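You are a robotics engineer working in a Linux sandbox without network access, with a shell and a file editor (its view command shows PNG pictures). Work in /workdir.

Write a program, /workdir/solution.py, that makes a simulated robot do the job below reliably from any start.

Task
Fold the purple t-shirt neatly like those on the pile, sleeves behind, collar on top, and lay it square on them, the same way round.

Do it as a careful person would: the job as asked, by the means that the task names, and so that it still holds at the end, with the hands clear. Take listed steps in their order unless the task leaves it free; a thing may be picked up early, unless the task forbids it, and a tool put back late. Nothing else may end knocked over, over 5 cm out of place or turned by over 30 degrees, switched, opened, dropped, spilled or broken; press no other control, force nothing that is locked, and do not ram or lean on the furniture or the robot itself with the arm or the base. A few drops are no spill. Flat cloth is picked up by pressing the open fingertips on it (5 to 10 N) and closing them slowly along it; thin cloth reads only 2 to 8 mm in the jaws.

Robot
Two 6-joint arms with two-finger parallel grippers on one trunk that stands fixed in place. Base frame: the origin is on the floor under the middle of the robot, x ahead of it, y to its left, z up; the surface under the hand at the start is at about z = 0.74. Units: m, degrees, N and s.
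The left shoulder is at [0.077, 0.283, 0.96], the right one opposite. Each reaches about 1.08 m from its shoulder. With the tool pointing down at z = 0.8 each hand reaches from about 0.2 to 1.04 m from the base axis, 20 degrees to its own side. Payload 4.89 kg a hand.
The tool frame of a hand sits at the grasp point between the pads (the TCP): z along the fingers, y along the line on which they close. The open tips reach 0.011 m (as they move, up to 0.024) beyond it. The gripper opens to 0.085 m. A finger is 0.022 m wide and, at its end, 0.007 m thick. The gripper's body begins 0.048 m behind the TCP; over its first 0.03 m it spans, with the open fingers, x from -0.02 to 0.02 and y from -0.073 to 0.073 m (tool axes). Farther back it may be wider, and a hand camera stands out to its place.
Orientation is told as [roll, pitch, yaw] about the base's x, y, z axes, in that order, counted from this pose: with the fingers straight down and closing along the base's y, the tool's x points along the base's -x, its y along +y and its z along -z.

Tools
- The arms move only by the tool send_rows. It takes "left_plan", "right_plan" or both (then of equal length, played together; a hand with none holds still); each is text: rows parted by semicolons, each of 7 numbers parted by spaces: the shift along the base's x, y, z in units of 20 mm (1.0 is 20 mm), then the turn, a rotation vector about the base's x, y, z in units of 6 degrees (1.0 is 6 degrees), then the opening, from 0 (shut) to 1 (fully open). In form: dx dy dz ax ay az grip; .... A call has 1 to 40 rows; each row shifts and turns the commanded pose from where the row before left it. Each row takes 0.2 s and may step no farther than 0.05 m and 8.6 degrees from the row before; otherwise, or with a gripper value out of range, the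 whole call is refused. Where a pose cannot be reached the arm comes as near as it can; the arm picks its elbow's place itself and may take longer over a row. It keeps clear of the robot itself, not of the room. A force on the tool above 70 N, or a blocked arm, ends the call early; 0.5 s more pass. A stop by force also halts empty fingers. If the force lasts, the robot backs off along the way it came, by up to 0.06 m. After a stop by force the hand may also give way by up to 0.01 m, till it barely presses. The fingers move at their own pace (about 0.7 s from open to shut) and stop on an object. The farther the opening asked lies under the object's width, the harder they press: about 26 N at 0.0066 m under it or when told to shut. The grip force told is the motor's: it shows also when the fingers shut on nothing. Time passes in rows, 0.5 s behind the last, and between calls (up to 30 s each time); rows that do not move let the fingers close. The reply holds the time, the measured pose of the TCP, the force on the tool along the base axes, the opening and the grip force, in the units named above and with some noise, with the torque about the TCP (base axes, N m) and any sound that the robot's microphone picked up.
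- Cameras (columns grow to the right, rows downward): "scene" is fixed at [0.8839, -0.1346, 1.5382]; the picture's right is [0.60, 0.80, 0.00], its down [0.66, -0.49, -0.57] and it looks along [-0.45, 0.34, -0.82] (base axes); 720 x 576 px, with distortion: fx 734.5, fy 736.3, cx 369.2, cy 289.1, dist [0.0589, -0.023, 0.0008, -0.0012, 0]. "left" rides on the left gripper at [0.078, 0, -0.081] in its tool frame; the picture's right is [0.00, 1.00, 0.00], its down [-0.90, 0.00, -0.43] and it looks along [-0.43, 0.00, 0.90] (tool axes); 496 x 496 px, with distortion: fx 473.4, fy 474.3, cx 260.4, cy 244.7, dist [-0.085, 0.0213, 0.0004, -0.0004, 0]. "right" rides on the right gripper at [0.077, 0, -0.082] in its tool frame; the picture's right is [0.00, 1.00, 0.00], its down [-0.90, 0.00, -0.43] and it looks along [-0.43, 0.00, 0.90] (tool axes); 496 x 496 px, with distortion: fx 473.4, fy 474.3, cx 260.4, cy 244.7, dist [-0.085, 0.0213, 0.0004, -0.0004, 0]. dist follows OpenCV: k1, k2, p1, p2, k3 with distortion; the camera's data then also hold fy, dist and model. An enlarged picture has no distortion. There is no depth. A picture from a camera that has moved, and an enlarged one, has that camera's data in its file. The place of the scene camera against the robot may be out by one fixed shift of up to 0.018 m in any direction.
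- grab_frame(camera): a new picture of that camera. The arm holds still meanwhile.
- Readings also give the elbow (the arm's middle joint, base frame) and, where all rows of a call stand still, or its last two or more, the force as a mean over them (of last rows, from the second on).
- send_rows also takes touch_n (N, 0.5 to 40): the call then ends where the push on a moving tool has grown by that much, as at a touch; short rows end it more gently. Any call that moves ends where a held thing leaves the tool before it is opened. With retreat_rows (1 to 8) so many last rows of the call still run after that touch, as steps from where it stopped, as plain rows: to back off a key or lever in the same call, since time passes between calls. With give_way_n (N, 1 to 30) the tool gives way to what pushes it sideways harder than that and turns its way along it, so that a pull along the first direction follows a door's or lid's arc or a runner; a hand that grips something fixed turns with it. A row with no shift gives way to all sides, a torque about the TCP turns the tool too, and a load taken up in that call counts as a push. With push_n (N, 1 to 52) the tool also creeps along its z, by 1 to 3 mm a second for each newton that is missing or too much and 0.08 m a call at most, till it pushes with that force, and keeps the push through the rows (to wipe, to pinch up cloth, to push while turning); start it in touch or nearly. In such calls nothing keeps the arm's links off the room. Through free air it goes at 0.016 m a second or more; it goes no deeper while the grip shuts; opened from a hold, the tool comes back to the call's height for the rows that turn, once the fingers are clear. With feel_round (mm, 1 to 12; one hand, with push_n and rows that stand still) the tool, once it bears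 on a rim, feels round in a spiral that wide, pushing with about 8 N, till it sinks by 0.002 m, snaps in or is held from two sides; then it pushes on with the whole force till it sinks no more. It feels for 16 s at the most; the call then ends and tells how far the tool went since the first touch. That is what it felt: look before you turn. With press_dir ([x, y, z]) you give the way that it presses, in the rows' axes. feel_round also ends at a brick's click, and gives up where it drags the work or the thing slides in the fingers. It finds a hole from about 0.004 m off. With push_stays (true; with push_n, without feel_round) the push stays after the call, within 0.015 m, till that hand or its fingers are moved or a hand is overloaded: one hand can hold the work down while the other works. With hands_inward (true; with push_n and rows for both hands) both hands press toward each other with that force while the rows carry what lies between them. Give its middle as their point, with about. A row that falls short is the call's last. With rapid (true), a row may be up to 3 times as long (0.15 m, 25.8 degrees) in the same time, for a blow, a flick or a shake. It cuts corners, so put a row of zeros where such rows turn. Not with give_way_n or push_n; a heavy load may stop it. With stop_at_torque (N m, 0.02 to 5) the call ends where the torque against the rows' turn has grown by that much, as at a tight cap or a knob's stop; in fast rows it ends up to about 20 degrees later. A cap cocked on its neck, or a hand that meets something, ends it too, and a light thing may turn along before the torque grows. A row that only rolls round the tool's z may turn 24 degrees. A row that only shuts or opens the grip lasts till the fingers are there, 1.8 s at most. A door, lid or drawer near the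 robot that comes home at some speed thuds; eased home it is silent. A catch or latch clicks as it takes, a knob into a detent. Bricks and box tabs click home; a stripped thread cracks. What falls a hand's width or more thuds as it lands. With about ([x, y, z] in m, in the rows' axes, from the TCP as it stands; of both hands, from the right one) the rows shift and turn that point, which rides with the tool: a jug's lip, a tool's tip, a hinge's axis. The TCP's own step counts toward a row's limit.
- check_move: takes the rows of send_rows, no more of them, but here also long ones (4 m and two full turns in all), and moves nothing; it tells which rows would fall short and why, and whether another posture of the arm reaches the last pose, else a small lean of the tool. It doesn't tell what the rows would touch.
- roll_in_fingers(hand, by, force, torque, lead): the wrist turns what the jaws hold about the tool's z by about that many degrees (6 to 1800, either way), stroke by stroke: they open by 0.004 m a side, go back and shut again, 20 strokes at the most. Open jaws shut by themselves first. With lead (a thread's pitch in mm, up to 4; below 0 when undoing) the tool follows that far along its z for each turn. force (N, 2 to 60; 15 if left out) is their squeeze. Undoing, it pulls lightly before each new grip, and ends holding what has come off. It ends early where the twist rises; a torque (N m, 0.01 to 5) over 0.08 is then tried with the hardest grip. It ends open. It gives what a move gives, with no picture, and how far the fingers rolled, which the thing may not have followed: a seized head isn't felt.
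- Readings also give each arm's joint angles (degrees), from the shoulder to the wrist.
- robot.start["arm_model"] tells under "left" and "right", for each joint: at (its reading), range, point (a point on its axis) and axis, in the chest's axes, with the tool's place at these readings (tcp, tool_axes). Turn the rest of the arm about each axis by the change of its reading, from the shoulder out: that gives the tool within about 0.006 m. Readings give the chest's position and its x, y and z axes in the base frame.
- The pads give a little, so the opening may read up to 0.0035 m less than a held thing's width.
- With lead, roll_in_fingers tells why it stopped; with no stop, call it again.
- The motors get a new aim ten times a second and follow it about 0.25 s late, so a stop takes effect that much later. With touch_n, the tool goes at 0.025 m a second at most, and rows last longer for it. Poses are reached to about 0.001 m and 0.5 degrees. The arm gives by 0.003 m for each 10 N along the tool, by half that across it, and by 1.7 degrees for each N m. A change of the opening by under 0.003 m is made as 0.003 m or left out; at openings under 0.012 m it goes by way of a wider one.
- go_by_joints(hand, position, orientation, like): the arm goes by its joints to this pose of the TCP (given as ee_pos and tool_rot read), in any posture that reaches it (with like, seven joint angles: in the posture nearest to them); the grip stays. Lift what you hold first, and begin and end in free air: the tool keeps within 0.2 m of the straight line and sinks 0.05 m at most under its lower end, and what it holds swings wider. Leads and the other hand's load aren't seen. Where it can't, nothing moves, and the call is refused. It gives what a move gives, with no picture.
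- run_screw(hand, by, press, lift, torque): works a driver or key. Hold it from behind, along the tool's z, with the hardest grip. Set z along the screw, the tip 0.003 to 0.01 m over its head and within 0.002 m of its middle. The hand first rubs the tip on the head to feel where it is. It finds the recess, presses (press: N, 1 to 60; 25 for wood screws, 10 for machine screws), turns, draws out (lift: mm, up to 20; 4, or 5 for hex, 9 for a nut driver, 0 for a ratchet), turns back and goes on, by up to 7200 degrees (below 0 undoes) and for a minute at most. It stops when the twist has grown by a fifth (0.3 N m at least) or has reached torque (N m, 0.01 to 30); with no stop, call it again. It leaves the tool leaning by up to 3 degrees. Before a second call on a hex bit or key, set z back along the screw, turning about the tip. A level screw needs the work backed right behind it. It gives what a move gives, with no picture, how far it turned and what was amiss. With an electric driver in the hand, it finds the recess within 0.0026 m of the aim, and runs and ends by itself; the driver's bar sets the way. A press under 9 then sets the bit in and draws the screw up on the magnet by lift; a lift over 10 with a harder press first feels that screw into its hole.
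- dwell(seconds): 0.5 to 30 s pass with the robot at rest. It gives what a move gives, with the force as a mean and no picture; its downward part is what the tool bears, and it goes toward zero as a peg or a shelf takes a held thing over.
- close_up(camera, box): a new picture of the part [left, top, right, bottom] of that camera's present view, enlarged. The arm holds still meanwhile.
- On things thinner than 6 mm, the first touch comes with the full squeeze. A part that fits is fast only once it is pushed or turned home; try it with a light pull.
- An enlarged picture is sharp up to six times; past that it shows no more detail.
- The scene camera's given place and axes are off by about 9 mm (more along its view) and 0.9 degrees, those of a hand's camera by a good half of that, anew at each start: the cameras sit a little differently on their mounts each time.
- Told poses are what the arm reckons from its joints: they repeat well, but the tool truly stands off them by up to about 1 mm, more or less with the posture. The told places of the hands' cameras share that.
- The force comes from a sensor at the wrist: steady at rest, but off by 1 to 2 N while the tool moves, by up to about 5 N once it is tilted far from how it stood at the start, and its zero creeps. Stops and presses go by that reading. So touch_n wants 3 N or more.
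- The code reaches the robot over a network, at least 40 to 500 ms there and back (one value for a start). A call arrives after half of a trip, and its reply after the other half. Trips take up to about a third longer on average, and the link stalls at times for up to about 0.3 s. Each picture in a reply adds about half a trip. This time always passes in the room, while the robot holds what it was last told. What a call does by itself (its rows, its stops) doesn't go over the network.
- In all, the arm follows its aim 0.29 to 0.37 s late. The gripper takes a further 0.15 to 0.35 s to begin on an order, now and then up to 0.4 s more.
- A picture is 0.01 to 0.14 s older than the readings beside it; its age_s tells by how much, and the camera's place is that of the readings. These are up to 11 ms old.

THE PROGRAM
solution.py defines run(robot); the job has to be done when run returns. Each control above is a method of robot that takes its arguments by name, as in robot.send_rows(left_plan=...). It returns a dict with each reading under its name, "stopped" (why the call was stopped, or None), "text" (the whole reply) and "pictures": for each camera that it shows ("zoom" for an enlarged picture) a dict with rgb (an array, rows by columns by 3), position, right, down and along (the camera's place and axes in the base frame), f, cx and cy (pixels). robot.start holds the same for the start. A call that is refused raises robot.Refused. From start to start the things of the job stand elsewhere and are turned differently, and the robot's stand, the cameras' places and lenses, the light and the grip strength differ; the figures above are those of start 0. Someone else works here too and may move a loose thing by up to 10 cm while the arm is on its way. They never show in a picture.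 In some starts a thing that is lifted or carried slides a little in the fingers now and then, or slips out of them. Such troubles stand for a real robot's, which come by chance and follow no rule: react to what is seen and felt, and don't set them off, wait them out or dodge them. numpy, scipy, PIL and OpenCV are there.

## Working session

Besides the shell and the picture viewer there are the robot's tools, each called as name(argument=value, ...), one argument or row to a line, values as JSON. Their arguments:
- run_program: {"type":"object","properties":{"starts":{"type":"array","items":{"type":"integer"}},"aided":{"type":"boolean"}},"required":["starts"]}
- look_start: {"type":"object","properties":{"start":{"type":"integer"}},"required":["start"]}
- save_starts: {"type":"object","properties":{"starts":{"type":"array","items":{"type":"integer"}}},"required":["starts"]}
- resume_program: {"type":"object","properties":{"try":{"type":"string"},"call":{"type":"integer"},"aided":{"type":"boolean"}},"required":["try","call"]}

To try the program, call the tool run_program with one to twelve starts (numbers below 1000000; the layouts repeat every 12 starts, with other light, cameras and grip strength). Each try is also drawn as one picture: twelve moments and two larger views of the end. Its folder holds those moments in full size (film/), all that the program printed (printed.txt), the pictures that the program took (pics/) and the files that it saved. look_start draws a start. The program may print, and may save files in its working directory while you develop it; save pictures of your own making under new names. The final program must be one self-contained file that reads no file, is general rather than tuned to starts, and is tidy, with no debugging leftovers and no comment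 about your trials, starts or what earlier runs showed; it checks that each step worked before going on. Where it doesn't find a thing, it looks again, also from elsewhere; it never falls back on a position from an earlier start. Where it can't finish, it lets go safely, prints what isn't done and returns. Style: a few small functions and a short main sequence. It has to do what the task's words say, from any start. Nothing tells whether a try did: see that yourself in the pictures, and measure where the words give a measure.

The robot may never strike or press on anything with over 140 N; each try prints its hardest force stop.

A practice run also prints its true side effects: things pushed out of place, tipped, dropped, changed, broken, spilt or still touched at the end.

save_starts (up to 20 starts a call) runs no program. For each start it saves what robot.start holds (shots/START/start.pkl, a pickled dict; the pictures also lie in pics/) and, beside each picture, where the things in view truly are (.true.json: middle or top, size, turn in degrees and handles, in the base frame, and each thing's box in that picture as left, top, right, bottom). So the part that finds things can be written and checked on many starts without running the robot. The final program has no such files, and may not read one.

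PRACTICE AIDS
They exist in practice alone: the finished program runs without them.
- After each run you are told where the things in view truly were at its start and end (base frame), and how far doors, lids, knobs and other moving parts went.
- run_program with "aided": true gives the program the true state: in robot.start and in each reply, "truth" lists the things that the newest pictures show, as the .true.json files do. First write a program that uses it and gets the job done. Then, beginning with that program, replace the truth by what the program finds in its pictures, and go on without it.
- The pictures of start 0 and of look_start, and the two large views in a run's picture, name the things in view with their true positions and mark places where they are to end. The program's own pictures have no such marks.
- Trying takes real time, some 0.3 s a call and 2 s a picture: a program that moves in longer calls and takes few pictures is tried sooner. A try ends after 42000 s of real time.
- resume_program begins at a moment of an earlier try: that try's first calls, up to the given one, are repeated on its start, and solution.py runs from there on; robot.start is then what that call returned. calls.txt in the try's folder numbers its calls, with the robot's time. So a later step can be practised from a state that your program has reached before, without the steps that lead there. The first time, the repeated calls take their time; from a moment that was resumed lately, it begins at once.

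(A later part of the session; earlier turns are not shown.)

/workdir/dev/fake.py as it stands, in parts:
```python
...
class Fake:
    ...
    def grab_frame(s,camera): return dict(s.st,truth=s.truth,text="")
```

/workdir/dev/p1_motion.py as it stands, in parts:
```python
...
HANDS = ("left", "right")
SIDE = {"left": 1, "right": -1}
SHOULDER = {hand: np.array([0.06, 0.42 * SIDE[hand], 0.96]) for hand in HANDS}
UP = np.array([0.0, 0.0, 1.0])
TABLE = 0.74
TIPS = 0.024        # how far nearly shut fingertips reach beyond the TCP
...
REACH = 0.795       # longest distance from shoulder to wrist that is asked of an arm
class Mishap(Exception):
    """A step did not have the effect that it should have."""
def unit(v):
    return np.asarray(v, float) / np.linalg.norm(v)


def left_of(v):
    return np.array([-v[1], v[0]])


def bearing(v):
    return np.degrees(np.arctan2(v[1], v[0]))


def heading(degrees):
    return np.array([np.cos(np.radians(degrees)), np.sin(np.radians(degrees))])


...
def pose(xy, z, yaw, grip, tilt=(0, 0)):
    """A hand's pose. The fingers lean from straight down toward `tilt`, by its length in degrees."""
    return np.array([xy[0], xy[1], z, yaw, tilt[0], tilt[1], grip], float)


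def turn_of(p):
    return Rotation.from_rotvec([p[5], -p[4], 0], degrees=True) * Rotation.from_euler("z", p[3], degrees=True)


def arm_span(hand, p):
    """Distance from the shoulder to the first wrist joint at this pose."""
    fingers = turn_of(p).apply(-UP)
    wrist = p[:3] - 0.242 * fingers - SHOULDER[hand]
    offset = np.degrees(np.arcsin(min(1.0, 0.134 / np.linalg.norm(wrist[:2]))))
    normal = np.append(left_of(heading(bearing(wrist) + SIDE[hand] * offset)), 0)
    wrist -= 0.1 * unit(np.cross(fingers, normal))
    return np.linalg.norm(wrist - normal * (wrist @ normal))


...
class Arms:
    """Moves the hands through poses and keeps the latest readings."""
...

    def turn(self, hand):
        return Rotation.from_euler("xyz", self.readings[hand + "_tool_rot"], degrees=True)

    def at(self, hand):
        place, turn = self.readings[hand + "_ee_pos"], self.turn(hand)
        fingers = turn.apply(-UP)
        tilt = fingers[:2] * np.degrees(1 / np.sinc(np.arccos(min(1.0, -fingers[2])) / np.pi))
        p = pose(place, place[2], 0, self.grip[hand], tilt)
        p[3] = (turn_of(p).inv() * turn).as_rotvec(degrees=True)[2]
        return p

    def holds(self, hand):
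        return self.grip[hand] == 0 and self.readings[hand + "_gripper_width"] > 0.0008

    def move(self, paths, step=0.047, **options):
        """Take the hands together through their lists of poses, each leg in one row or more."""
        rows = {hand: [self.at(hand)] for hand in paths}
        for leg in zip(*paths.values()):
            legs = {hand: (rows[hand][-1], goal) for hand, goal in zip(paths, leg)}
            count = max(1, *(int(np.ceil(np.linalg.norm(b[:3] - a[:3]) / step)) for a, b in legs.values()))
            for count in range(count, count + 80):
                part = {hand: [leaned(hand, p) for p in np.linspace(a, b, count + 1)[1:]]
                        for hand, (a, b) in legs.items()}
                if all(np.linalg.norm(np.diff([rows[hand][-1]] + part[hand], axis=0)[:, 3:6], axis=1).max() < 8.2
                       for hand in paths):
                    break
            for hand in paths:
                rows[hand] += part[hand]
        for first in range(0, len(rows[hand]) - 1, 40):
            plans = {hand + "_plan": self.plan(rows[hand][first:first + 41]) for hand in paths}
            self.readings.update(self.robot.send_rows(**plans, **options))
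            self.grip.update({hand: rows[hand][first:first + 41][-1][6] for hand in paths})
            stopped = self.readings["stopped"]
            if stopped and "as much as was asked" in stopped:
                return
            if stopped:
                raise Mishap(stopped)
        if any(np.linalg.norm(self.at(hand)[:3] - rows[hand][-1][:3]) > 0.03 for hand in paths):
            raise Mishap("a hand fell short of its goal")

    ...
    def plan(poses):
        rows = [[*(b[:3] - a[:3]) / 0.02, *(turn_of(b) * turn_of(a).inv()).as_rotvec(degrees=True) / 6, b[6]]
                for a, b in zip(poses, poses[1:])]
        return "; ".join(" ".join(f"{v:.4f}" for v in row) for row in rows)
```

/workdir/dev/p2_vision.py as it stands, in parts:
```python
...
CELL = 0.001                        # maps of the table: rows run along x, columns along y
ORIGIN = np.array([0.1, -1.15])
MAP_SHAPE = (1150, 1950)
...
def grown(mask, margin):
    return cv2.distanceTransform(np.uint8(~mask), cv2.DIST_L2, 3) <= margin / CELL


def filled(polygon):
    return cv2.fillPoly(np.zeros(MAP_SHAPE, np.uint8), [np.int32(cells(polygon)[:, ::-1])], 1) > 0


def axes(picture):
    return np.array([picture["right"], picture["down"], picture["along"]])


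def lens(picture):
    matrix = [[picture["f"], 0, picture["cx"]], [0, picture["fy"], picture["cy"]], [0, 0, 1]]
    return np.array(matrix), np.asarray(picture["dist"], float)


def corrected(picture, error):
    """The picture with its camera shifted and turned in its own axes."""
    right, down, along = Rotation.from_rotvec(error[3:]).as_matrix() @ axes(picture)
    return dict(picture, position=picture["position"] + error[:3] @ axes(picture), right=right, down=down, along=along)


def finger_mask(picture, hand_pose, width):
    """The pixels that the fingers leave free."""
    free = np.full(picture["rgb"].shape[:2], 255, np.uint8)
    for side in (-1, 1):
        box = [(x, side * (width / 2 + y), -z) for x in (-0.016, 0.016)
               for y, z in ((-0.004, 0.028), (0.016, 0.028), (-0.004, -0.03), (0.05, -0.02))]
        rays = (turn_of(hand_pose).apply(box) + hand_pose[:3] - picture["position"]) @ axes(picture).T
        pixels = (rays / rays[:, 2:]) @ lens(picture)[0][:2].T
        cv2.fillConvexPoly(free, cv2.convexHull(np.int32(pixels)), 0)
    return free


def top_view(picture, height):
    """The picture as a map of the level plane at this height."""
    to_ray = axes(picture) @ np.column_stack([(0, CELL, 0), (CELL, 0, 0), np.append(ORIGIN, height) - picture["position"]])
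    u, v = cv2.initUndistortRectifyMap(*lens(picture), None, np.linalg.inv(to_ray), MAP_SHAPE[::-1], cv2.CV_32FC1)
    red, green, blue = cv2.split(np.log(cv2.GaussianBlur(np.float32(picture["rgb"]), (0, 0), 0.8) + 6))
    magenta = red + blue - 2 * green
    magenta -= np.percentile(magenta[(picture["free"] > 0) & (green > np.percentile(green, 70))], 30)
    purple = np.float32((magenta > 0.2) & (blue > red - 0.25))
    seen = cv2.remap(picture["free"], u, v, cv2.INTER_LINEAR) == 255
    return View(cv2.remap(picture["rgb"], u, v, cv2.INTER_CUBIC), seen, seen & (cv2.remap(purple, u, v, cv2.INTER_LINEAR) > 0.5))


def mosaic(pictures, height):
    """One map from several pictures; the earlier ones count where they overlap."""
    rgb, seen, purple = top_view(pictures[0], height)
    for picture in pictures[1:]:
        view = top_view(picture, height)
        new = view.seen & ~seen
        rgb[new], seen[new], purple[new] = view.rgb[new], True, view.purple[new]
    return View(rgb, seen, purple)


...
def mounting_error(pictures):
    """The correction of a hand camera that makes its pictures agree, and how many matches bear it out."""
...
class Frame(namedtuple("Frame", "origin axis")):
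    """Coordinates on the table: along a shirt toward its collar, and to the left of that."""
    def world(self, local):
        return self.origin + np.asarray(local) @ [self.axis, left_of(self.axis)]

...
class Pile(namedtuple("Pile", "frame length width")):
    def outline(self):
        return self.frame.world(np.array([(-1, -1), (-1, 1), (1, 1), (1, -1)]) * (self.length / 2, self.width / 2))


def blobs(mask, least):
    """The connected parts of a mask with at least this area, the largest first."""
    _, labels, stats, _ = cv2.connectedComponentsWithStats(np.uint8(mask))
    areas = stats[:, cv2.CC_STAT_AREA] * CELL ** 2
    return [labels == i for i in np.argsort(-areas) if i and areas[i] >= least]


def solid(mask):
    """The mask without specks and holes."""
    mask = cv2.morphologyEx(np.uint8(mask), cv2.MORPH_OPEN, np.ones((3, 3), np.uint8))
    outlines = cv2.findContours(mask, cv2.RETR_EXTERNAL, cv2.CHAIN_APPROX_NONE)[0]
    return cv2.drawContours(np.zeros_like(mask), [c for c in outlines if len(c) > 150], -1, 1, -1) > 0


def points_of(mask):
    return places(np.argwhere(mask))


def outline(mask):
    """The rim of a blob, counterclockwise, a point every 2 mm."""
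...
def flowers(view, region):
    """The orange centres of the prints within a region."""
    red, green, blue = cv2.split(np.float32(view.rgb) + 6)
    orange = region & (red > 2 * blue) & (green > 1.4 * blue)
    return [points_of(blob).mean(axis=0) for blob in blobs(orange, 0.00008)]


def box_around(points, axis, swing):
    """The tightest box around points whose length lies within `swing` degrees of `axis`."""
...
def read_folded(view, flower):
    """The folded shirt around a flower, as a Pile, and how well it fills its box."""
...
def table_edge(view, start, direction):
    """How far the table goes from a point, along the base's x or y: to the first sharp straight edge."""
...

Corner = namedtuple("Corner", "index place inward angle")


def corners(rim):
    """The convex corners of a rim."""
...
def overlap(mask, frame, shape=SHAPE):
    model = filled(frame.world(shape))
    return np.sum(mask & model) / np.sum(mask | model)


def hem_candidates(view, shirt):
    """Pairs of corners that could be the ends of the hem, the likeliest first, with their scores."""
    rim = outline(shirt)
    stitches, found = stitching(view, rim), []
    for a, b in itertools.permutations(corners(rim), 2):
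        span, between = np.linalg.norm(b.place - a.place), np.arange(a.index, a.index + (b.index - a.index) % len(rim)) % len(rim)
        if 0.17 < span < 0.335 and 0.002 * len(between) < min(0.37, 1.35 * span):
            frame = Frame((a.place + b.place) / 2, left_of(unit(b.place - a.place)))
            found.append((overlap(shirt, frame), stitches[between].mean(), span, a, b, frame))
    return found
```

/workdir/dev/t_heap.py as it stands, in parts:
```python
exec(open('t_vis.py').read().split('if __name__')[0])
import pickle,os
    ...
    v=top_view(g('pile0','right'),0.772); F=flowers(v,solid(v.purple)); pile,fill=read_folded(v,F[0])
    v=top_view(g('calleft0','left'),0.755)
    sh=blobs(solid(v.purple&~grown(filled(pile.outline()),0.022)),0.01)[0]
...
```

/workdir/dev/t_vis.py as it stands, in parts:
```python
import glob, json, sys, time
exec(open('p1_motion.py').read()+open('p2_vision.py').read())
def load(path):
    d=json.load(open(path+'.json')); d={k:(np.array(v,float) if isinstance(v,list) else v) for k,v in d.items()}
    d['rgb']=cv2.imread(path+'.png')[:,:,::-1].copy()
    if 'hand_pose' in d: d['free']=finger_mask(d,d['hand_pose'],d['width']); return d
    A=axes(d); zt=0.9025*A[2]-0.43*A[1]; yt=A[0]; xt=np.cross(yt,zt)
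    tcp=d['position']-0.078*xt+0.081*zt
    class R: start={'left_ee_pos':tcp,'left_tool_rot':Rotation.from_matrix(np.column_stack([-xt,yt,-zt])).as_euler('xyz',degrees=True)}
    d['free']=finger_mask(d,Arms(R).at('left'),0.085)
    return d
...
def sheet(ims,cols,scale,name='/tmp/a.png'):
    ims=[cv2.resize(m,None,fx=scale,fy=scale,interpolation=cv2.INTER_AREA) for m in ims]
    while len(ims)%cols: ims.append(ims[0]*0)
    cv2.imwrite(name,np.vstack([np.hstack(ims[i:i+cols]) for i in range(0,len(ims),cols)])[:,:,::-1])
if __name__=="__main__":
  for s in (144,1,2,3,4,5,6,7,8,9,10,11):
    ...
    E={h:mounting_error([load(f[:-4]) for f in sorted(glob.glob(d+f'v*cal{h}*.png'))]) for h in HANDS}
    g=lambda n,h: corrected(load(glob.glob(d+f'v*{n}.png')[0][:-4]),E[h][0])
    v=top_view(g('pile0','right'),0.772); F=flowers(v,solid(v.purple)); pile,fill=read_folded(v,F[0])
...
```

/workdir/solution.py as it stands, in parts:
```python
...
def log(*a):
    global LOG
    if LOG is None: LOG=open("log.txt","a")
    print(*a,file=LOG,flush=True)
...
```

View /tmp/a.png

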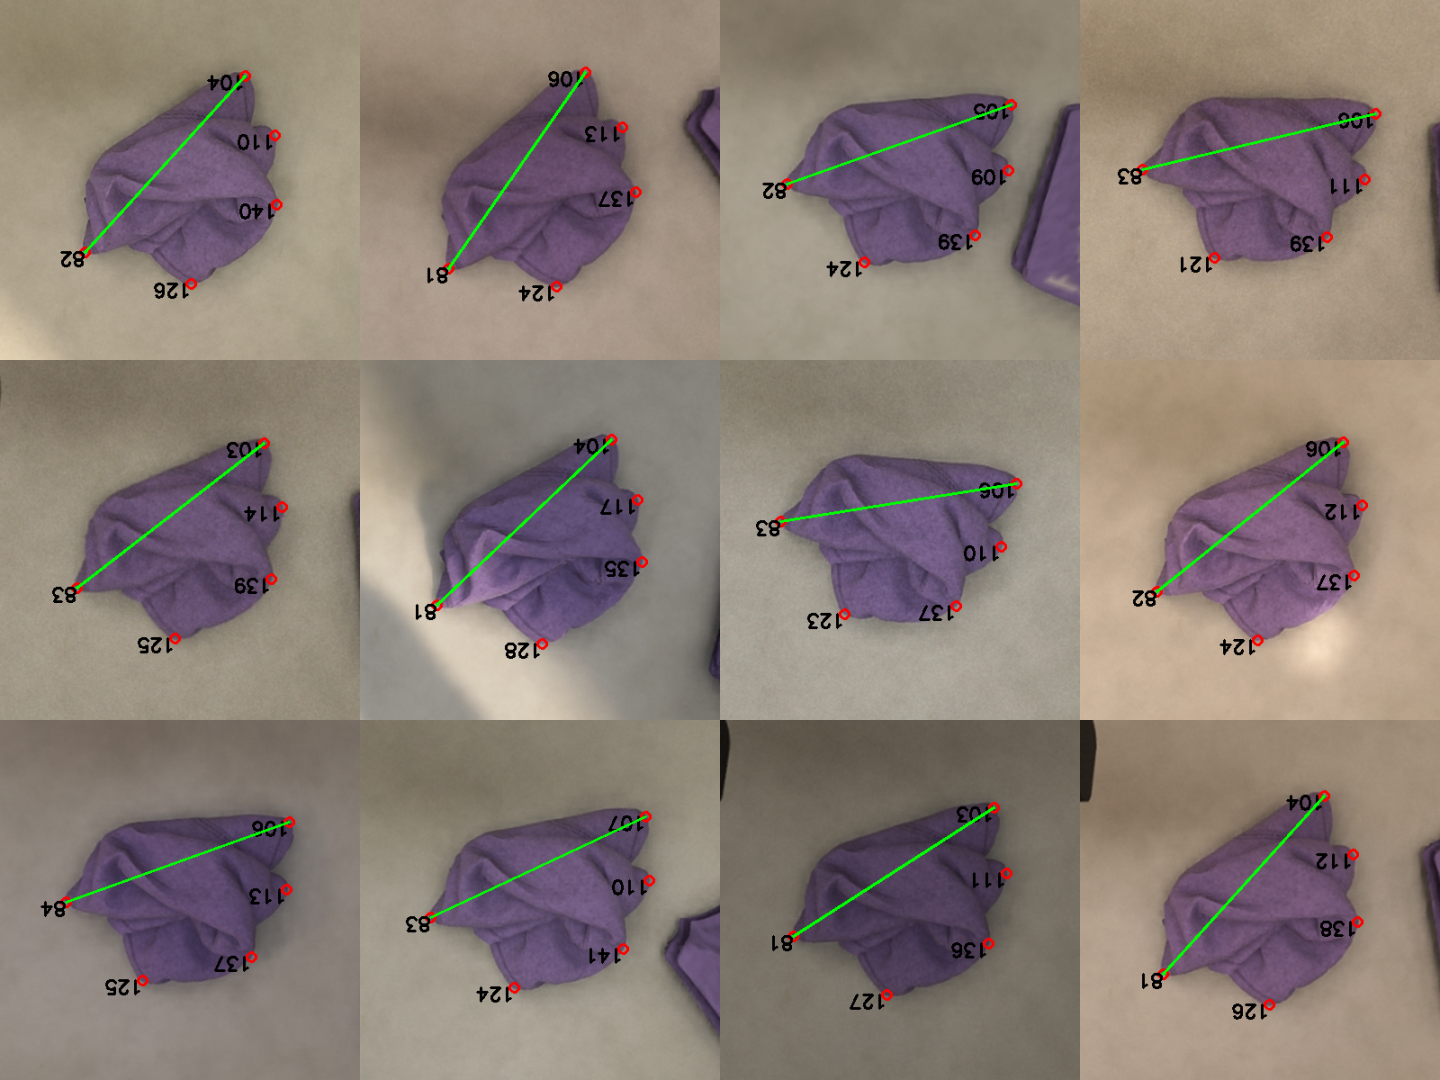

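```bash
cd /workdir/dev; python3 - <<'E'
s=open('p1_motion.py').read()
s=s.replace('''    """A hand's pose. The fingers lean from straight down toward `tilt`, by its length in degrees."""''','''    """Pose of the fingertips. They lean from straight down toward `tilt`, by its length in degrees."""''')
s=s.replace('''def arm_span(hand, p):''','''def tcp_of(p):
    return p[:3] + turn_of(p).apply(TIPS * UP)


def raised(p, by):
    return p + [0, 0, by, 0, 0, 0, 0]


def gripping(p, grip):
    return np.append(p[:6], grip)


def arm_span(hand, p):''')
s=s.replace("wrist = p[:3] - 0.242 * fingers","wrist = tcp_of(p) - 0.242 * fingers")
s=s.replace('''    def turn(self, hand):
        return Rotation.from_euler("xyz", self.readings[hand + "_tool_rot"], degrees=True)

    def at(self, hand):
        place, turn = self.readings[hand + "_ee_pos"], self.turn(hand)
        fingers = turn.apply(-UP)
''','''    def at(self, hand):
        turn = Rotation.from_euler("xyz", self.readings[hand + "_tool_rot"], degrees=True)
        fingers = turn.apply(-UP)
        place = self.readings[hand + "_ee_pos"] + TIPS * fingers
''')
s=s.replace("step=0.047","step=0.046")
s=s.replace("*(b[:3] - a[:3]) / 0.02","*(tcp_of(b) - tcp_of(a)) / 0.02")
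open('p1_motion.py','w').write(s)
s=open('p2_vision.py').read()
s=s.replace("apply(box) + hand_pose[:3] -","apply(box) + tcp_of(hand_pose) -")
s=s.replace('''def hem_candidates(view, shirt):
    """Pairs of corners that could be the ends of the hem, the likeliest first, with their scores."""''','''def hems(view, shirt):
    """Pairs of corners that could be the ends of the hem, the likeliest first."""''')
s=s.replace('''            found.append((overlap(shirt, frame), stitches[between].mean(), span, a, b, frame))
    return found''','''            found.append(Hem((a, b), frame, span, overlap(shirt, frame), stitches[between].mean()))
    return sorted(found, key=lambda hem: -hem.fit - 0.5 * hem.stitched)''')
s=s.replace('''Corner = namedtuple("Corner", "index place inward angle")
''','''Corner = namedtuple("Corner", "index place inward angle")
Hem = namedtuple("Hem", "corners frame span fit stitched")
''')
open('p2_vision.py','w').write(s)
E
cat > p3_task.py <<'E'


# ------------------------------------------------------------------ looking

PARK = {hand: pose((0.42, 0.42 * SIDE[hand]), 1.13, 0, 1) for hand in HANDS}


def view_pose(hand, target, height, back, yaw):
    """The pose from which a hand's camera looks at a place on the table."""
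    target = np.append(target, TABLE)
    eye = target + np.append(-back * heading(yaw), height)
    while True:
        sight = target - eye
        tilt = np.degrees(np.arctan(sight[:2] / -sight[2])) - 25.5 * heading(yaw)
        p = pose(eye, eye[2], yaw, 1, tilt)
        p[:3] -= turn_of(p).apply((-0.078, 0, 0.081 + TIPS))
        if arm_span(hand, p) < REACH:
            return p
        eye = eye + 0.01 * unit(SHOULDER[hand] + (0.2, 0, 0.2) - eye)


class Cameras:
    """Takes pictures with the hand cameras, corrected for the way they sit on their mounts."""

    def __init__(self, arms):
        self.arms, self.error = arms, dict.fromkeys(HANDS, np.zeros(6))

    def grab(self, hand):
        picture = self.arms.robot.grab_frame(camera=hand)["pictures"][hand]
        free = finger_mask(picture, self.arms.at(hand), self.arms.readings[hand + "_gripper_width"])
        return corrected(dict(picture, free=free), self.error[hand])

    def look(self, target, hand=None, height=0.58, back=0.08, yaw=0):
        hand = hand or ("left" if target[1] > -0.08 else "right")
        poses = dict(PARK, **{hand: view_pose(hand, target, height, back, yaw)})
        if hand == "left" and target[1] < -0.08:
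            poses["right"] = pose((0.42, target[1] - 0.36), 1.13, 0, 1)
        self.arms.move({name: [p] for name, p in poses.items()})
        return self.grab(hand)

    def calibrate(self, target):
        for hand in HANDS:
            views = ((0.58, 0.05, 0), (0.36, 0.1, 55), (0.33, 0.22, 0), (0.36, 0.1, -55), (0.33, 0, 0))
            error, support = mounting_error([self.look(target, hand, *view) for view in views])
            if support > 60:
                self.error[hand] = self.error[hand] + error

    def survey(self, pictures, height, ignore=None):
        """A map from these pictures and from more of wherever purple cloth runs out of sight."""
        pictures = list(pictures)
        for _ in range(4):
            view = mosaic(pictures, height)
            cloth = solid(view.purple if ignore is None else view.purple & ~ignore)
            cut = blobs(cloth & grown(~view.seen, 0.004), 0.00003)
            if not cut:
                break
            pictures.append(self.look(points_of(cut[0]).mean(axis=0), back=0.1))
        return mosaic(pictures, height)


class Table:
    """Knows where the pile and the free work space are, and finds the loose shirt."""

    def __init__(self, cameras):
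        self.cameras, self.pile, self.pile_top = cameras, None, TABLE + 0.03
        pictures = []
        for targets in ([(0.58, 0.28), (0.58, -0.28)], [(0.8, 0.1), (0.6, 0.55), (0.75, -0.5)]):
            pictures += [cameras.look(target, height=0.68, back=0.16) for target in targets]
            view = cameras.survey(pictures, self.pile_top)
            self.pile = self.pile_in(view)
            shirt = self.shirt_in(view) if self.pile else None
            if shirt is not None:
                break
        else:
            raise Mishap("the loose shirt and the pile were not both found")
        self.shirt_place = points_of(shirt).mean(axis=0)
        cameras.calibrate(self.shirt_place)
        self.measure_pile()
        view = mosaic([cameras.look(target, height=0.68, back=0.16) for target in [(0.55, 0.28), (0.55, -0.1)]], TABLE)
        self.near = self.shirt_place[0] - table_edge(view, self.shirt_place, (-1, 0))
        self.left = self.shirt_place[1] + table_edge(view, self.shirt_place, (0, 1))

    @staticmethod
    def pile_in(view):
        found = [read_folded(view, flower) for flower in flowers(view, solid(view.purple))]
        pile, fill = max(found, key=lambda item: item[1], default=(None, 0))
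        return pile if fill > 0.9 else None

    def pile_mask(self, margin):
        return grown(filled(self.pile.outline()), margin)

    def shirt_in(self, view):
        return next(iter(blobs(solid(view.purple & ~self.pile_mask(0.025)), 0.012)), None)

    def measure_pile(self):
        """Take the pile's height from two sights of its flower, then its outline at that height."""
        pictures = [self.cameras.look(self.pile.frame.origin, "right", 0.45, back) for back in (0.22, 0.02)]
        views = [top_view(picture, self.pile_top) for picture in pictures]
        marks = [flowers(view, self.pile_mask(0.08) & solid(view.purple)) for view in views]
        if all(marks):
            slopes = [(mark[0] - picture["position"][:2]) / (picture["position"][2] - self.pile_top)
                      for mark, picture in zip(marks, pictures)]
            self.pile_top += (marks[0][0] - marks[1][0]) @ (slopes[0] - slopes[1]) / np.sum((slopes[0] - slopes[1]) ** 2)
        self.pile = self.pile_in(top_view(pictures[1], self.pile_top - 0.003)) or self.pile

    def site(self):
        """Middle of the near edge of the free space in which the shirt is spread."""
        beside_pile = self.pile.outline()[:, 1].max() + 0.245
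        return np.array([max(self.near + 0.045, 0.36), min(max(beside_pile, 0), self.left - 0.25)])

    def find_shirt(self, height=0.005):
        for target in (self.shirt_place, self.site() + (0.2, 0.15), self.site() + (0.2, -0.3)):
            view = self.cameras.survey([self.cameras.look(target + (0.04, 0))], TABLE + height, self.pile_mask(0.045))
            shirt = self.shirt_in(view)
            if shirt is not None:
                self.shirt_place = points_of(shirt).mean(axis=0)
                return view, shirt
        raise Mishap("the shirt is out of sight")


# ------------------------------------------------------------------ handling cloth

BITE = 0.45         # opening with which the fingertips are set on the cloth
HANG = TABLE + 0.45


def grasp_pose(hand, xy, yaw, tilt=0):
    """Fingertips on the table, leaning as far as the reach needs, but only so that both stay level."""
    for heed in (yaw, bearing(xy - SHOULDER[hand][:2])):
        for extra in sorted(range(-40, 41, 2), key=abs):
            p = pose(xy, TABLE, heed, BITE, (tilt + extra) * heading(heed))
            if arm_span(hand, raised(p, 0.05)) < REACH:
                return p
    raise Mishap("the cloth is out of reach")


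def pinch(arms, grasps, thickness=0.008, sweep=(0, 0)):
    """Press the open fingertips on the cloth and close them slowly along it."""
    arms.move({hand: [raised(p, 0.16), raised(p, thickness + 0.025), raised(p, thickness)] for hand, p in grasps.items()})
    grips = [BITE] * 3 + list(np.linspace(BITE, 0, 7)[1:]) + [0, 0]
    arms.move({hand: [gripping(arms.at(hand), grip) + [*np.multiply(sweep, 1 - grip / BITE), 0, 0.8 * (i % 2), 0, 0, 0]
                      for i, grip in enumerate(grips)] for hand in grasps}, push_n=7)
    check_hold(arms, grasps)


def check_hold(arms, hands):
    if not all(arms.holds(hand) for hand in hands):
        raise Mishap("the cloth is not in the fingers")


def let_go(arms, hands, away=(0, 0), grip=0.3):
    opened = {hand: gripping(arms.at(hand), grip) for hand in hands}
    arms.move({hand: [p, p + [*away, 0.03, 0, 0, 0, 0], p + [*away, 0.17, 0, 0, 0, 0]] for hand, p in opened.items()})


def put_down(arms, table):
    """Lay down whatever the hands still hold, on the free space, and take them clear."""
    hands = [hand for hand in HANDS if arms.holds(hand)]
    free = {hand: arms.at(hand) for hand in HANDS if hand not in hands}
    if free:
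        arms.move({hand: [gripping(p, 0.5), gripping(raised(p, max(0, 1.0 - p[2])), 1), PARK[hand]] for hand, p in free.items()})
    if hands:
        across = {hand: 0.1 * SIDE[hand] * (len(hands) - 1) for hand in hands}
        arms.move({hand: [raised(arms.at(hand), max(0, 1.0 - arms.at(hand)[2])),
                          pose(table.site() + (0.4, across[hand]), HANG, 0, 0),
                          pose(table.site() + (0.02, across[hand]), TABLE + 0.02, 0, 0)] for hand in hands})
        let_go(arms, hands)
        table.shirt_place = table.site() + (0.2, 0)


def lay_out(arms, table, places, away, yaws=(0, 0)):
    """Lift the shirt by two places, stretch it between the hands and drape it on the free space."""
    places = sorted(places, key=lambda place: -place[1])
    gap, yaw = np.linalg.norm(places[0] - places[1]), bearing(places[0] - places[1]) - 90
    pinch(arms, {hand: grasp_pose(hand, place, yaw + extra) for hand, place, extra in zip(HANDS, places, yaws)})

    def pair(along, z, width):
        return [pose(table.site() + (along, SIDE[hand] * width / 2), z, extra, 0) for hand, extra in zip(HANDS, yaws)]

    arms.move({hand: [raised(arms.at(hand), 0.1), p] for hand, p in zip(HANDS, pair(0.2, HANG, min(gap, 0.38) - 0.015))})
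    arms.move({hand: [p] for hand, p in zip(HANDS, pair(0.2, HANG, 0.4))}, touch_n=3)
    check_hold(arms, HANDS)
    width = arms.at("left")[1] - arms.at("right")[1] - 0.002
    run = (0, 0.4, 0.46) if away else (0.46, 0.06, 0)
    path = [pair(along, z, width) for along, z in zip(run, (HANG - 0.015, TABLE + 0.036, TABLE + 0.011))]
    arms.move(dict(zip(HANDS, zip(*path))))
    let_go(arms, HANDS, (0.02 if away else -0.02, 0), 0.5)
    table.shirt_place = table.site() + (0.23, 0)


def face_up(view, shirt):
    return np.sum(shirt & ~view.purple & ~grown(~shirt, 0.01)) * CELL ** 2 > 0.0008


def spread(arms, table):
    """Drape the shirt until it lies flat on its face; returns its frame."""
    for attempt in range(ROUNDS):
        view, shirt = table.find_shirt()
        hem = next(iter(hems(view, shirt)), None)
        note("spread", attempt, hem and np.round(hem[2:], 3), face_up(view, shirt))
        if hem and hem.fit > 0.88 and hem.span > 0.28 and not face_up(view, shirt):
            return shirt_frame(shirt, hem.frame), shirt
        if hem and hem.fit + 0.5 * hem.stitched > 0.8:
            places = [corner.place + 0.016 * corner.inward for corner in hem.corners]
            lay_out(arms, table, places, face_up(view, shirt) == (hem.frame.axis[0] > 0), HEM_YAWS)
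        else:
            tips = max(itertools.combinations(corners(outline(shirt)), 2),
                       key=lambda pair: np.linalg.norm(pair[0].place - pair[1].place) - 0.001 * (pair[0].angle + pair[1].angle))
            lay_out(arms, table, [tip.place + 0.021 * tip.inward for tip in tips], True)
    raise Mishap("the shirt did not come to lie flat")


def shirt_frame(shirt, frame):
    """The frame with its axis through the middle of the collar."""
    points = points_of(shirt)
    along = frame.local(points)[:, 0]
    return Frame(frame.origin, unit(points[along > along.max() - 0.025].mean(axis=0) - frame.origin))


def turn_over(arms, grasps, goals, tilt=(0, 0), sweep=(0, 0)):
    """Pinch the cloth and carry it over in a low arch to the goals."""
    pinch(arms, grasps, sweep=sweep)
    paths = {}
    for hand, goal in goals.items():
        start = arms.at(hand)
        end = pose(goal, TABLE + 0.016, grasps[hand][3], 0, tilt)
        rise = 0.38 * np.linalg.norm(end[:2] - start[:2])
        paths[hand] = [raised(start + (end - start) * (1 - np.cos(turn)) / 2, rise * np.sin(turn))
                       for turn in np.linspace(0, np.pi, 11)[1:]]
    arms.move(paths)
    check_hold(arms, grasps)
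    let_go(arms, grasps, 0.015 * unit(end[:2] - start[:2]))


def fold_side(arms, frame, shirt, side, half_width):
    """Fold one side with its sleeve onto the back."""
    rim = frame.local(outline(shirt)) * (1, side)
    cuff = rim[np.argmax(rim @ (0.45, 1))] - (0.012, SIDE_IN)
    corner = rim[np.argmax(rim @ (-1, 1))] - (-SIDE_ALONG, SIDE_IN)
    holds = dict(zip(HANDS, sorted((cuff, corner), key=lambda hold: -frame.world(hold)[0])))
    inward = -side * left_of(frame.axis)
    grasps = {hand: grasp_pose(hand, frame.world(hold * (1, side)), bearing(frame.axis * frame.axis[0]) + SIDE_YAW[hand]) for hand, hold in holds.items()}
    goals = {hand: frame.world((hold[0], side * (2 * half_width - hold[1] + 0.004))) for hand, hold in holds.items()}
    turn_over(arms, grasps, goals, -SIDE_TILT * inward, SIDE_SWEEP * inward)


def fold_hem(arms, frame, shirt, length):
    """Fold the lower half onto the back of the upper one."""
    local = frame.local(points_of(shirt))
    hem, top = np.percentile(local[:, 0], [0.3, 99.9])
    edges = np.percentile(local[local[:, 0] < hem + 0.04, 1], [99, 1])
    holds = [(hem + HEM_IN[0], edges.mean() + side * max(np.ptp(edges) / 2 - HEM_IN[1], 0.066)) for side in (1, -1)]
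    holds = dict(zip(HANDS, sorted(holds, key=lambda hold: -frame.world(hold)[1])))
    grasps = {hand: grasp_pose(hand, frame.world(hold), bearing(frame.axis * frame.axis[0]) - HEM_YAW * SIDE[hand], HEM_TILT[0])
              for hand, hold in holds.items()}
    goals = {hand: frame.world((2 * (top - length) - hold[0] - 0.015, hold[1])) for hand, hold in holds.items()}
    turn_over(arms, grasps, goals, HEM_TILT[1] * frame.axis)


def stack(arms, table, frame, shirt):
    """Lift the folded shirt by its fold and drape it on the pile, collar first and face up."""
    box, length, width = box_around(points_of(shirt)[::5], frame.axis, 10)
    note("bundle", length, width, bearing(box.axis))
    pile = table.pile
    turned = 90 if box.axis[0] > 0 else -90
    grasp = grasp_pose("right", box.world((-length / 2 + CARRY_IN, 0)), bearing(box.axis * box.axis[0]) + turned)
    pinch(arms, {"right": grasp}, 0.015)
    start, yaw = arms.at("right"), bearing(pile.frame.axis) - 90
    arms.move({"right": [pose(box.world((-0.3 * length, 0)), TABLE + 0.5 * length, start[3], 0),
                         pose(box.world((0.2 * length, 0)), TABLE + length + 0.02, start[3], 0),
                         pose(box.world((0.3 * length, 0)), table.pile_top + length + 0.04, start[3], 0)]})
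    path = [(0.5, 0.03, 1, 0.04), (0.5, 0.03, 1, 0.01), (0.5, -0.03, 1, -0.025), (0, 0, 0.62, 0), (-0.3, 0, 0.3, 0), (-0.5, 0.004, 0, 0.018)]
    path = [pose(pile.frame.world((a * length + b + 0.003, 0)), table.pile_top + c * length + d, yaw, 0,
                 CARRY_TILT * (1 - c) * pile.frame.axis) for a, b, c, d in path]
    arms.move({"right": path[:1]})
    check_hold(arms, ["right"])
    arms.move({"right": path[1:]}, 0.025)
    let_go(arms, ["right"], -0.015 * pile.frame.axis)


def run(robot):
    arms = Arms(robot)
    table = Table(Cameras(arms))
    note("table", table.pile, table.pile_top, table.near, table.left, table.site())
    for attempt in range(2):
        try:
            frame, shirt = spread(arms, table)
            note("frame", frame)
            break
        except Mishap as mishap:
            note("mishap", mishap)
            if "flat" in str(mishap):
                return
            put_down(arms, table)
    else:
        return
    try:
        for side in (-1, 1):
            note("side", side)
            fold_side(arms, frame, shirt, side, table.pile.width / 2 + 0.002)
            view, shirt = table.find_shirt(0.008)
        note("hem")
        fold_hem(arms, frame, shirt, table.pile.length + 0.005)
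        view, shirt = table.find_shirt(0.012)
        note("stack")
        stack(arms, table, frame, shirt)
        note("done")
        for height, back in ((0.45, 0.02), (0.25, 0.25)):
            table.cameras.look(table.pile.frame.origin, "right", height, back)
    except Mishap as mishap:
        note("mishap", mishap)
        let_go(arms, HANDS)
        table.find_shirt()
E
cat > hooks.py <<'E'


# ---- dev hooks
import os, json, time, traceback
K = int(os.getcwd().split("start")[-1]) if "start" in os.getcwd() else 0
LOG = open("log.txt", "a")
STAGE = ["init"]
def note(*a):
    STAGE[0] = str(a[0]) + (str(a[1]) if len(a) > 1 and isinstance(a[1], int) else "")
    print("##", *a, file=LOG, flush=True)
class Spy:
    def __init__(s, robot):
        s.robot, s.start, s.n, s.t0, s.Refused = robot, robot.start, 0, time.time(), robot.Refused
        s.truth = None; s.st = dict(robot.start)
    def __getattr__(s, name):
        def call(**kw):
            r = getattr(s.robot, name)(**kw); s.n += 1; s.st.update(r); st = s.st
            if name == "grab_frame":
                cam = kw["camera"]; pic = r["pictures"][cam]; tag = f"v{s.n:03d}_{STAGE[0]}_{cam}"
                t = [t for t in (r.get("truth") or []) if t.get("name") == "purple t-shirt"]
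                extra = {"truth": r.get("truth")}
                if cam != "scene":
                    extra.update(hand_pose=ARMS[0].at(cam).tolist(), width=st[cam + "_gripper_width"], error=CAMS[0].error[cam].tolist())
                cv2.imwrite(tag + ".png", pic["rgb"][:, :, ::-1])
                json.dump({**{k: (v.tolist() if hasattr(v, "tolist") else v) for k, v in pic.items() if k != "rgb"}, **extra}, open(tag + ".json", "w"))
                print(f"[{s.n} {tag}]", t and {k: t[0].get(k) for k in ("own_corners", "neck", "lies_open")}, file=LOG, flush=True)
            else:
                n = len((kw.get("left_plan") or kw.get("right_plan") or "").split(";"))
                print(f"[{s.n} {name[:4]}{n} t={st['clock']} real={time.time()-s.t0:.0f}]", *[f"{h[0]}: {np.round(st[h+'_ee_pos'],3).tolist()} {np.round(st[h+'_tool_rot']).astype(int).tolist()} F={st[h+'_wrist_force']} w={st[h+'_gripper_width']}" for h in HANDS if h + "_plan" in kw], r.get("stopped") or "", file=LOG, flush=True)
            return r
        return call
ARMS, CAMS = [], []
_a, _c, _run = Arms.__init__, Cameras.__init__, run
def _ai(self, robot): _a(self, robot); ARMS.append(self)
def _ci(self, arms): _c(self, arms); CAMS.append(self)
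Arms.__init__, Cameras.__init__ = _ai, _ci
def run(robot):
    try:
        _run(Spy(robot))
    except Exception:
        traceback.print_exc(file=LOG); LOG.flush(); print(traceback.format_exc()[-300:])
E
cat > var1.py <<'E'
k = K % 12
ROUNDS = 3
HEM_YAWS = (-90, 90) if k in (1, 4, 7, 10) else (0, 0)
SIDE_IN, SIDE_ALONG, SIDE_YAW, SIDE_TILT, SIDE_SWEEP = [
    (0.010, 0.014, dict(left=0, right=0), 0, 0),
    (0.002, 0.014, dict(left=0, right=0), 0, 0.015),
    (0.010, 0.020, dict(left=-90, right=90), 0, 0),
    (0.010, 0.014, dict(left=0, right=0), 25, 0)][k % 4]
HEM_IN, HEM_YAW, HEM_TILT = [((0.009, 0.02), 90, (0, 0)), ((0.012, 0.006), 0, (25, -25)), ((0.010, 0.010), 45, (0, 0))][k % 3]
CARRY_IN, CARRY_TILT = [(0.008, 0), (0.014, 15)][k // 6]
_ch = check_hold
def check_hold(arms, hands):
    if STAGE[0][:4] in ("side", "hem", "bund"):
        old = STAGE[0]; STAGE[0] = old + "hold"
        for cam in ["scene", *hands]:
            arms.robot.grab_frame(camera=cam)
        STAGE[0] = old
    _ch(arms, hands)
E
cat > build.sh <<'E'
#!/bin/sh
# build.sh [extra dev files...]
cd /workdir/dev
{ cat p1_motion.py; printf '\n\n'; cat p2_vision.py p3_task.py; for f in "$@"; do cat $f; done; } > ../solution.py
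python3 -m py_compile ../solution.py; rm -rf ../__pycache__
E
chmod +x build.sh; ./build.sh hooks.py var1.py; wc -l ../solution.py
```

```text
760 ../solution.py
```

```bash
cd /workdir/dev; python3 - <<'E'
s=open('t_vis.py').read()
s=s.replace("if 'hand_pose' in d: d['free']=finger_mask(d,d['hand_pose'],d['width']); return d","if 'hand_pose' in d: d['free']=finger_mask(d,d['hand_pose'],d['width']); return corrected(d,d['error'])")
s=s.split('if __name__')[0]
open('t_vis.py','w').write(s)
E
cat > fake2.py <<'E'
"""python3 fake2.py LAYOUT : runs solution.py against a flat-textured fake world"""
import sys, os, pickle, glob, json, numpy as np, cv2
os.chdir('/workdir/dev')
exec(open('t_vis.py').read())
from fake import Fake
L=int(sys.argv[1]); s_=144 if L==0 else L
d=f'/workdir/runs/005_start{s_}/'; E=pickle.load(open(d+'E.pkl','rb'))
g=lambda n,h: corrected(load(glob.glob(d+f'v*{n}.png')[0][:-4]),E[h])
vp=top_view(g('pile0','right'),0.772); pile,_=read_folded(vp,flowers(vp,solid(vp.purple))[0]); pm=solid(vp.purple)&grown(filled(pile.outline()),0.01)
vh=top_view(g('calleft0','left'),0.755); hm=blobs(solid(vh.purple&~grown(pm,0.012)),0.01)[0]
m=mosaic([g('survL','left'),g('survR','right')],TABLE); hc=points_of(hm).mean(0)
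near=hc[0]-table_edge(m,hc,(-1,0)); left=hc[1]+table_edge(m,hc,(0,1))
if L==8: near=0.23
bg=np.full((*MAP_SHAPE,3),50,np.uint8); bg[filled([(near,left),(near+0.7,left),(near+0.7,left-1.22),(near,left-1.22)])]=(190,185,165)
def shot(f):
    v=top_view(load(f),0.745); return v.rgb,blobs(solid(v.purple),0.01)[0]
F1=shot('/workdir/runs/004_start12/v010_flat1'); F2=shot('/workdir/runs/004_start12/v019_flat2')
def cut(poly): return F2[0],F2[1]&filled(poly)
STATES=[(vh.rgb,hm),F1,F2,cut([(0.3,0.065),(1,0.065),(1,0.5),(0.3,0.5)]),cut([(0.3,0.065),(1,0.065),(1,0.245),(0.3,0.245)]),cut([(0.62,0.065),(1,0.065),(1,0.245),(0.62,0.245)]),(F2[0],F2[1]&False)]
class F(Fake):
    stage=0; held=False
    def send_rows(s,**kw):
        r=Fake.send_rows(s,**kw)
        for h in HANDS:
            if h+'_plan' in kw:
                gr=float(kw[h+'_plan'].split()[-1])
                if gr==0: s.held=True
                elif s.held: s.held=False; s.stage=min(s.stage+1,len(STATES)-1)
        return r
    def grab_frame(s,camera):
        pic=dict(s.start['pictures'][camera])
        if camera=='scene': return dict(s.st,pictures={camera:pic})
        R=Rotation.from_euler('xyz',s.st[camera+'_tool_rot'],degrees=True)
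        pic.update(position=np.array(s.st[camera+'_ee_pos'])+R.apply((-0.078,0,0.081)),right=R.apply((0,1.,0)),down=R.apply((0.9025,0,0.4307)),along=R.apply((0.4307,0,-0.9025)))
        uv=np.float32(np.stack(np.meshgrid(np.arange(496),np.arange(496)),-1)).reshape(-1,1,2)
        ray=np.column_stack([cv2.undistortPoints(uv,*lens(pic))[:,0],np.ones(496*496)])@axes(pic)
        def samp(im,z,shift=(0,0)):
            P=pic['position'][:2]+ray[:,:2]*((z-pic['position'][2])/ray[:,2:])-shift; c=np.float32((P-ORIGIN)/CELL).reshape(496,496,2)
            return cv2.remap(im,c[...,1],c[...,0],cv2.INTER_LINEAR)
        rgb=samp(bg,TABLE); im,mask=STATES[s.stage]
        shift=(0,0) if s.stage==0 else np.array([max(near+0.045,0.36),min(max(pile.outline()[:,1].max()+0.245,0),left-0.25)])-(0.41,0.155)
        for im,mask,z,sh in ((im,mask,0.75,shift),(vp.rgb,pm,0.774,(0,0))):
            k=samp(np.uint8(mask)*255,z,sh)>128; rgb[k]=samp(im,z,sh)[k]
        return dict(s.st,pictures={camera:dict(pic,rgb=rgb)})
robot=F(L)
wd=f'/tmp/fake_start{L}'; os.system(f'rm -rf {wd}; mkdir {wd}'); os.chdir(wd)
ns={}; exec(open('/workdir/solution.py').read(),ns); ns['run'](robot)
os.system("grep -v '^\\[' log.txt | cut -c1-250; grep t= log.txt | tail -1 | cut -c1-40")
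E
time python3 fake2.py 0
```

```text
Traceback (most recent call last):
  File "<string>", line 740, in run
  File "<string>", line 671, in run
  File "<string>", line 457, in __init__
  File "<string>", line 440, in survey
  File "<string>", line 202, in mosaic
  File "<string>", line 194, in top_view
IndexError: index -1 is out of bounds for axis 0 with size 0
                       out=out,
    slices_having_nans = np.isnan(arr[-1, ...])
                                  ~~~^^^^^^^^^
IndexError: index -1 is out of bounds for axis 0 with size 0

real	0m1.220s
user	0m1.534s
sys	0m0.163s
```

```bash
cd /workdir/dev; sed -i 's/(green > np.percentile(green, 70))/(green >= np.percentile(green[picture["free"] > 0], 70))/' p2_vision.py; ./build.sh hooks.py var1.py; time python3 fake2.py 0 2>&1 | tail -30
```

```text
## table Pile(frame=Frame(origin=array([ 0.52515984, -0.28705571]), axis=array([0.99532243, 0.09660878])), length=np.float64(0.21357261710702713), width=np.float64(0.17952877777750714)) 0.7740432121134426 0.35694125406466654 0.5877524387999264 [0.401
## spread 0 [0.191 0.202 0.307] False
## spread 1 [0.273 0.686 0.767] False
## spread 2 [0.308 0.942 0.999] False
## frame Frame(origin=array([0.39425438, 0.05974691]), axis=array([9.99999998e-01, 6.59448100e-05]))
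## side -1
## side 1
## hem
## stack
## bundle 0.20404886913328357 0.17700145303875012 0.003778359294528943
## done
[109 send6 t=158.1 real=6] l: [0.42, 0.4
real	0m7.148s
user	0m11.449s
sys	0m0.384s
```

```bash
cd /workdir/dev; for l in 1 2 3 4 5 6 7 8 9 10 11; do echo == $l; python3 fake2.py $l 2>&1 | grep -v 'side\|## hem\|stack\|frame F' | cut -c1-200 | sed 's/np.float64//g' | tail -8; done; cut -c1-170 /tmp/fake_start1/log.txt | grep -v '\] \[\]' | head -120
```

```text
== 1
Mishap: the loose shirt and the pile were not both found
[11 send6 t=12.0 real=1] l: [0.42, 0.42,
Traceback (most recent call last):
  File "<string>", line 740, in run
  File "<string>", line 671, in run
  File "<string>", line 463, in __init__
Mishap: the loose shirt and the pile were not both found

== 2
Mishap: the loose shirt and the pile were not both found
[11 send6 t=13.2 real=1] l: [0.42, 0.42,
Traceback (most recent call last):
  File "<string>", line 740, in run
  File "<string>", line 671, in run
  File "<string>", line 463, in __init__
Mishap: the loose shirt and the pile were not both found

== 3
Mishap: the loose shirt and the pile were not both found
[11 send6 t=12.4 real=1] l: [0.42, 0.42,
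Traceback (most recent call last):
  File "<string>", line 740, in run
  File "<string>", line 671, in run
  File "<string>", line 463, in __init__
Mishap: the loose shirt and the pile were not both found

== 4
Mishap: the loose shirt and the pile were not both found
[11 send6 t=12.6 real=1] l: [0.42, 0.42,
Traceback (most recent call last):
  File "<string>", line 740, in run
  File "<string>", line 671, in run
  File "<string>", line 463, in __init__
Mishap: the loose shirt and the pile were not both found

== 5
Mishap: the loose shirt and the pile were not both found
[13 send7 t=16.1 real=1] l: [0.42, 0.42,
Traceback (most recent call last):
  File "<string>", line 740, in run
  File "<string>", line 671, in run
  File "<string>", line 463, in __init__
Mishap: the loose shirt and the pile were not both found

== 6
Mishap: the loose shirt and the pile were not both found
[11 send6 t=12.6 real=1] l: [0.42, 0.42,
Traceback (most recent call last):
  File "<string>", line 740, in run
  File "<string>", line 671, in run
  File "<string>", line 463, in __init__
Mishap: the loose shirt and the pile were not both found

== 7
Mishap: the loose shirt and the pile were not both found
[11 send6 t=12.4 real=1] l: [0.42, 0.42,
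Traceback (most recent call last):
  File "<string>", line 740, in run
  File "<string>", line 671, in run
  File "<string>", line 463, in __init__
Mishap: the loose shirt and the pile were not both found

== 8
Mishap: the loose shirt and the pile were not both found
[9 send6 t=10.9 real=0] l: [0.42, 0.42, 
Traceback (most recent call last):
  File "<string>", line 740, in run
  File "<string>", line 671, in run
  File "<string>", line 463, in __init__
Mishap: the loose shirt and the pile were not both found

== 9
Mishap: the loose shirt and the pile were not both found
[11 send6 t=12.6 real=1] l: [0.42, 0.42,
Traceback (most recent call last):
  File "<string>", line 740, in run
  File "<string>", line 671, in run
  File "<string>", line 463, in __init__
Mishap: the loose shirt and the pile were not both found

== 10
Mishap: the loose shirt and the pile were not both found
[11 send6 t=12.4 real=1] l: [0.42, 0.42,
Traceback (most recent call last):
  File "<string>", line 740, in run
  File "<string>", line 671, in run
  File "<string>", line 463, in __init__
Mishap: the loose shirt and the pile were not both found

== 11
Mishap: the loose shirt and the pile were not both found
[11 send6 t=13.0 real=1] l: [0.42, 0.42,
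Traceback (most recent call last):
  File "<string>", line 740, in run
  File "<string>", line 671, in run
  File "<string>", line 463, in __init__
Mishap: the loose shirt and the pile were not both found

[1 send7 t=2.1 real=0] l: [0.479, 0.28, 1.324] [0, 12, 0] F=[0.0, 0.0, 0.0] w=0.085 r: [0.42, -0.42, 1.154] [0, 0, 0] F=[0.0, 0.0, 0.0] w=0.085 
[3 send5 t=3.8 real=0] l: [0.42, 0.42, 1.154] [0, 0, 0] F=[0.0, 0.0, 0.0] w=0.085 r: [0.479, -0.28, 1.324] [0, 12, 0] F=[0.0, 0.0, 0.0] w=0.085 
[5 send9 t=6.3 real=0] l: [0.656, 0.105, 1.21] [-3, 12, 0] F=[0.0, 0.0, 0.0] w=0.085 r: [0.42, -0.42, 1.154] [0, 0, 0] F=[0.0, 0.0, 0.0] w=0.085 
[7 send2 t=7.4 real=1] l: [0.642, 0.15, 1.286] [-5, 6, 0] F=[0.0, 0.0, 0.0] w=0.085 r: [0.42, -0.42, 1.154] [0, 0, 0] F=[0.0, 0.0, 0.0] w=0.085 
[9 send10 t=10.1 real=1] l: [0.499, 0.55, 1.324] [0, 12, 0] F=[0.0, 0.0, 0.0] w=0.085 r: [0.42, -0.42, 1.154] [0, 0, 0] F=[0.0, 0.0, 0.0] w=0.085 
[11 send6 t=12.0 real=1] l: [0.42, 0.42, 1.154] [0, 0, 0] F=[0.0, 0.0, 0.0] w=0.085 r: [0.63, -0.495, 1.308] [0, 10, 0] F=[0.0, 0.0, 0.0] w=0.085 
Traceback (most recent call last):
  File "<string>", line 740, in run
  File "<string>", line 671, in run
  File "<string>", line 463, in __init__
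Mishap: the loose shirt and the pile were not both found
```

```bash
cd /workdir/dev; python3 - <<'E'
exec(open('t_vis.py').read())
ims=[]
for L in (1,3,6):
    P=[load(f[:-4]) for f in sorted(glob.glob(f'/tmp/fake_start{L}/v*.png'))]
    v=mosaic(P[:2],0.77); F=flowers(v,solid(v.purple)); print(F,[read_folded(v,f) for f in F])
    im=v.rgb.copy(); im[v.purple]//=2; ims.append(im[100:1100,400:1700])
sheet(ims,3,0.4)
E
grep -n "^def flowers" -A8 p2_vision.py; python3 - <<'E'
import json
print(json.load(open('/tmp/fake_start1/v002_init_left.json')))
E
```

```text
[array([ 0.75866017, -0.18369638])] [(None, 0)]
[array([ 0.59585799, -0.24912426])] [(None, 0)]
[array([ 0.53896517, -0.22602985])] [(None, 0)]
157:def flowers(view, region):
158-    """The orange centres of the prints within a region."""
159-    red, green, blue = cv2.split(np.float32(view.rgb) + 6)
160-    orange = region & (red > 2 * blue) & (green > 1.4 * blue)
161-    return [points_of(blob).mean(axis=0) for blob in blobs(orange, 0.00008)]
162-
163-
164-def box_around(points, axis, swing):
165-    """The tightest box around points whose length lies within `swing` degrees of `axis`."""
{'position': [0.42004590648232254, 0.28, 1.4200570616587045], 'right': [0.0, 1.0, 0.0], 'down': [0.9735358182964577, 0.0, 0.22855360529610166], 'along': [0.2285536052961017, 0.0, -0.9735358182964577], 'f': 473.4, 'cx': 260.4, 'cy': 244.7, 'fy': 474.3, 'dist': [-0.085, 0.0213, 0.0004, -0.0004, 0.0], 'model': 'radial', 'age_s': 0.039, 'truth': None, 'hand_pose': [0.47388727072940057, 0.28, 1.3008509062135538, 0.0, -12.300000000000002, 0.0, 1.0], 'width': 0.085, 'error': [0.0, 0.0, 0.0, 0.0, 0.0, 0.0]}
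```

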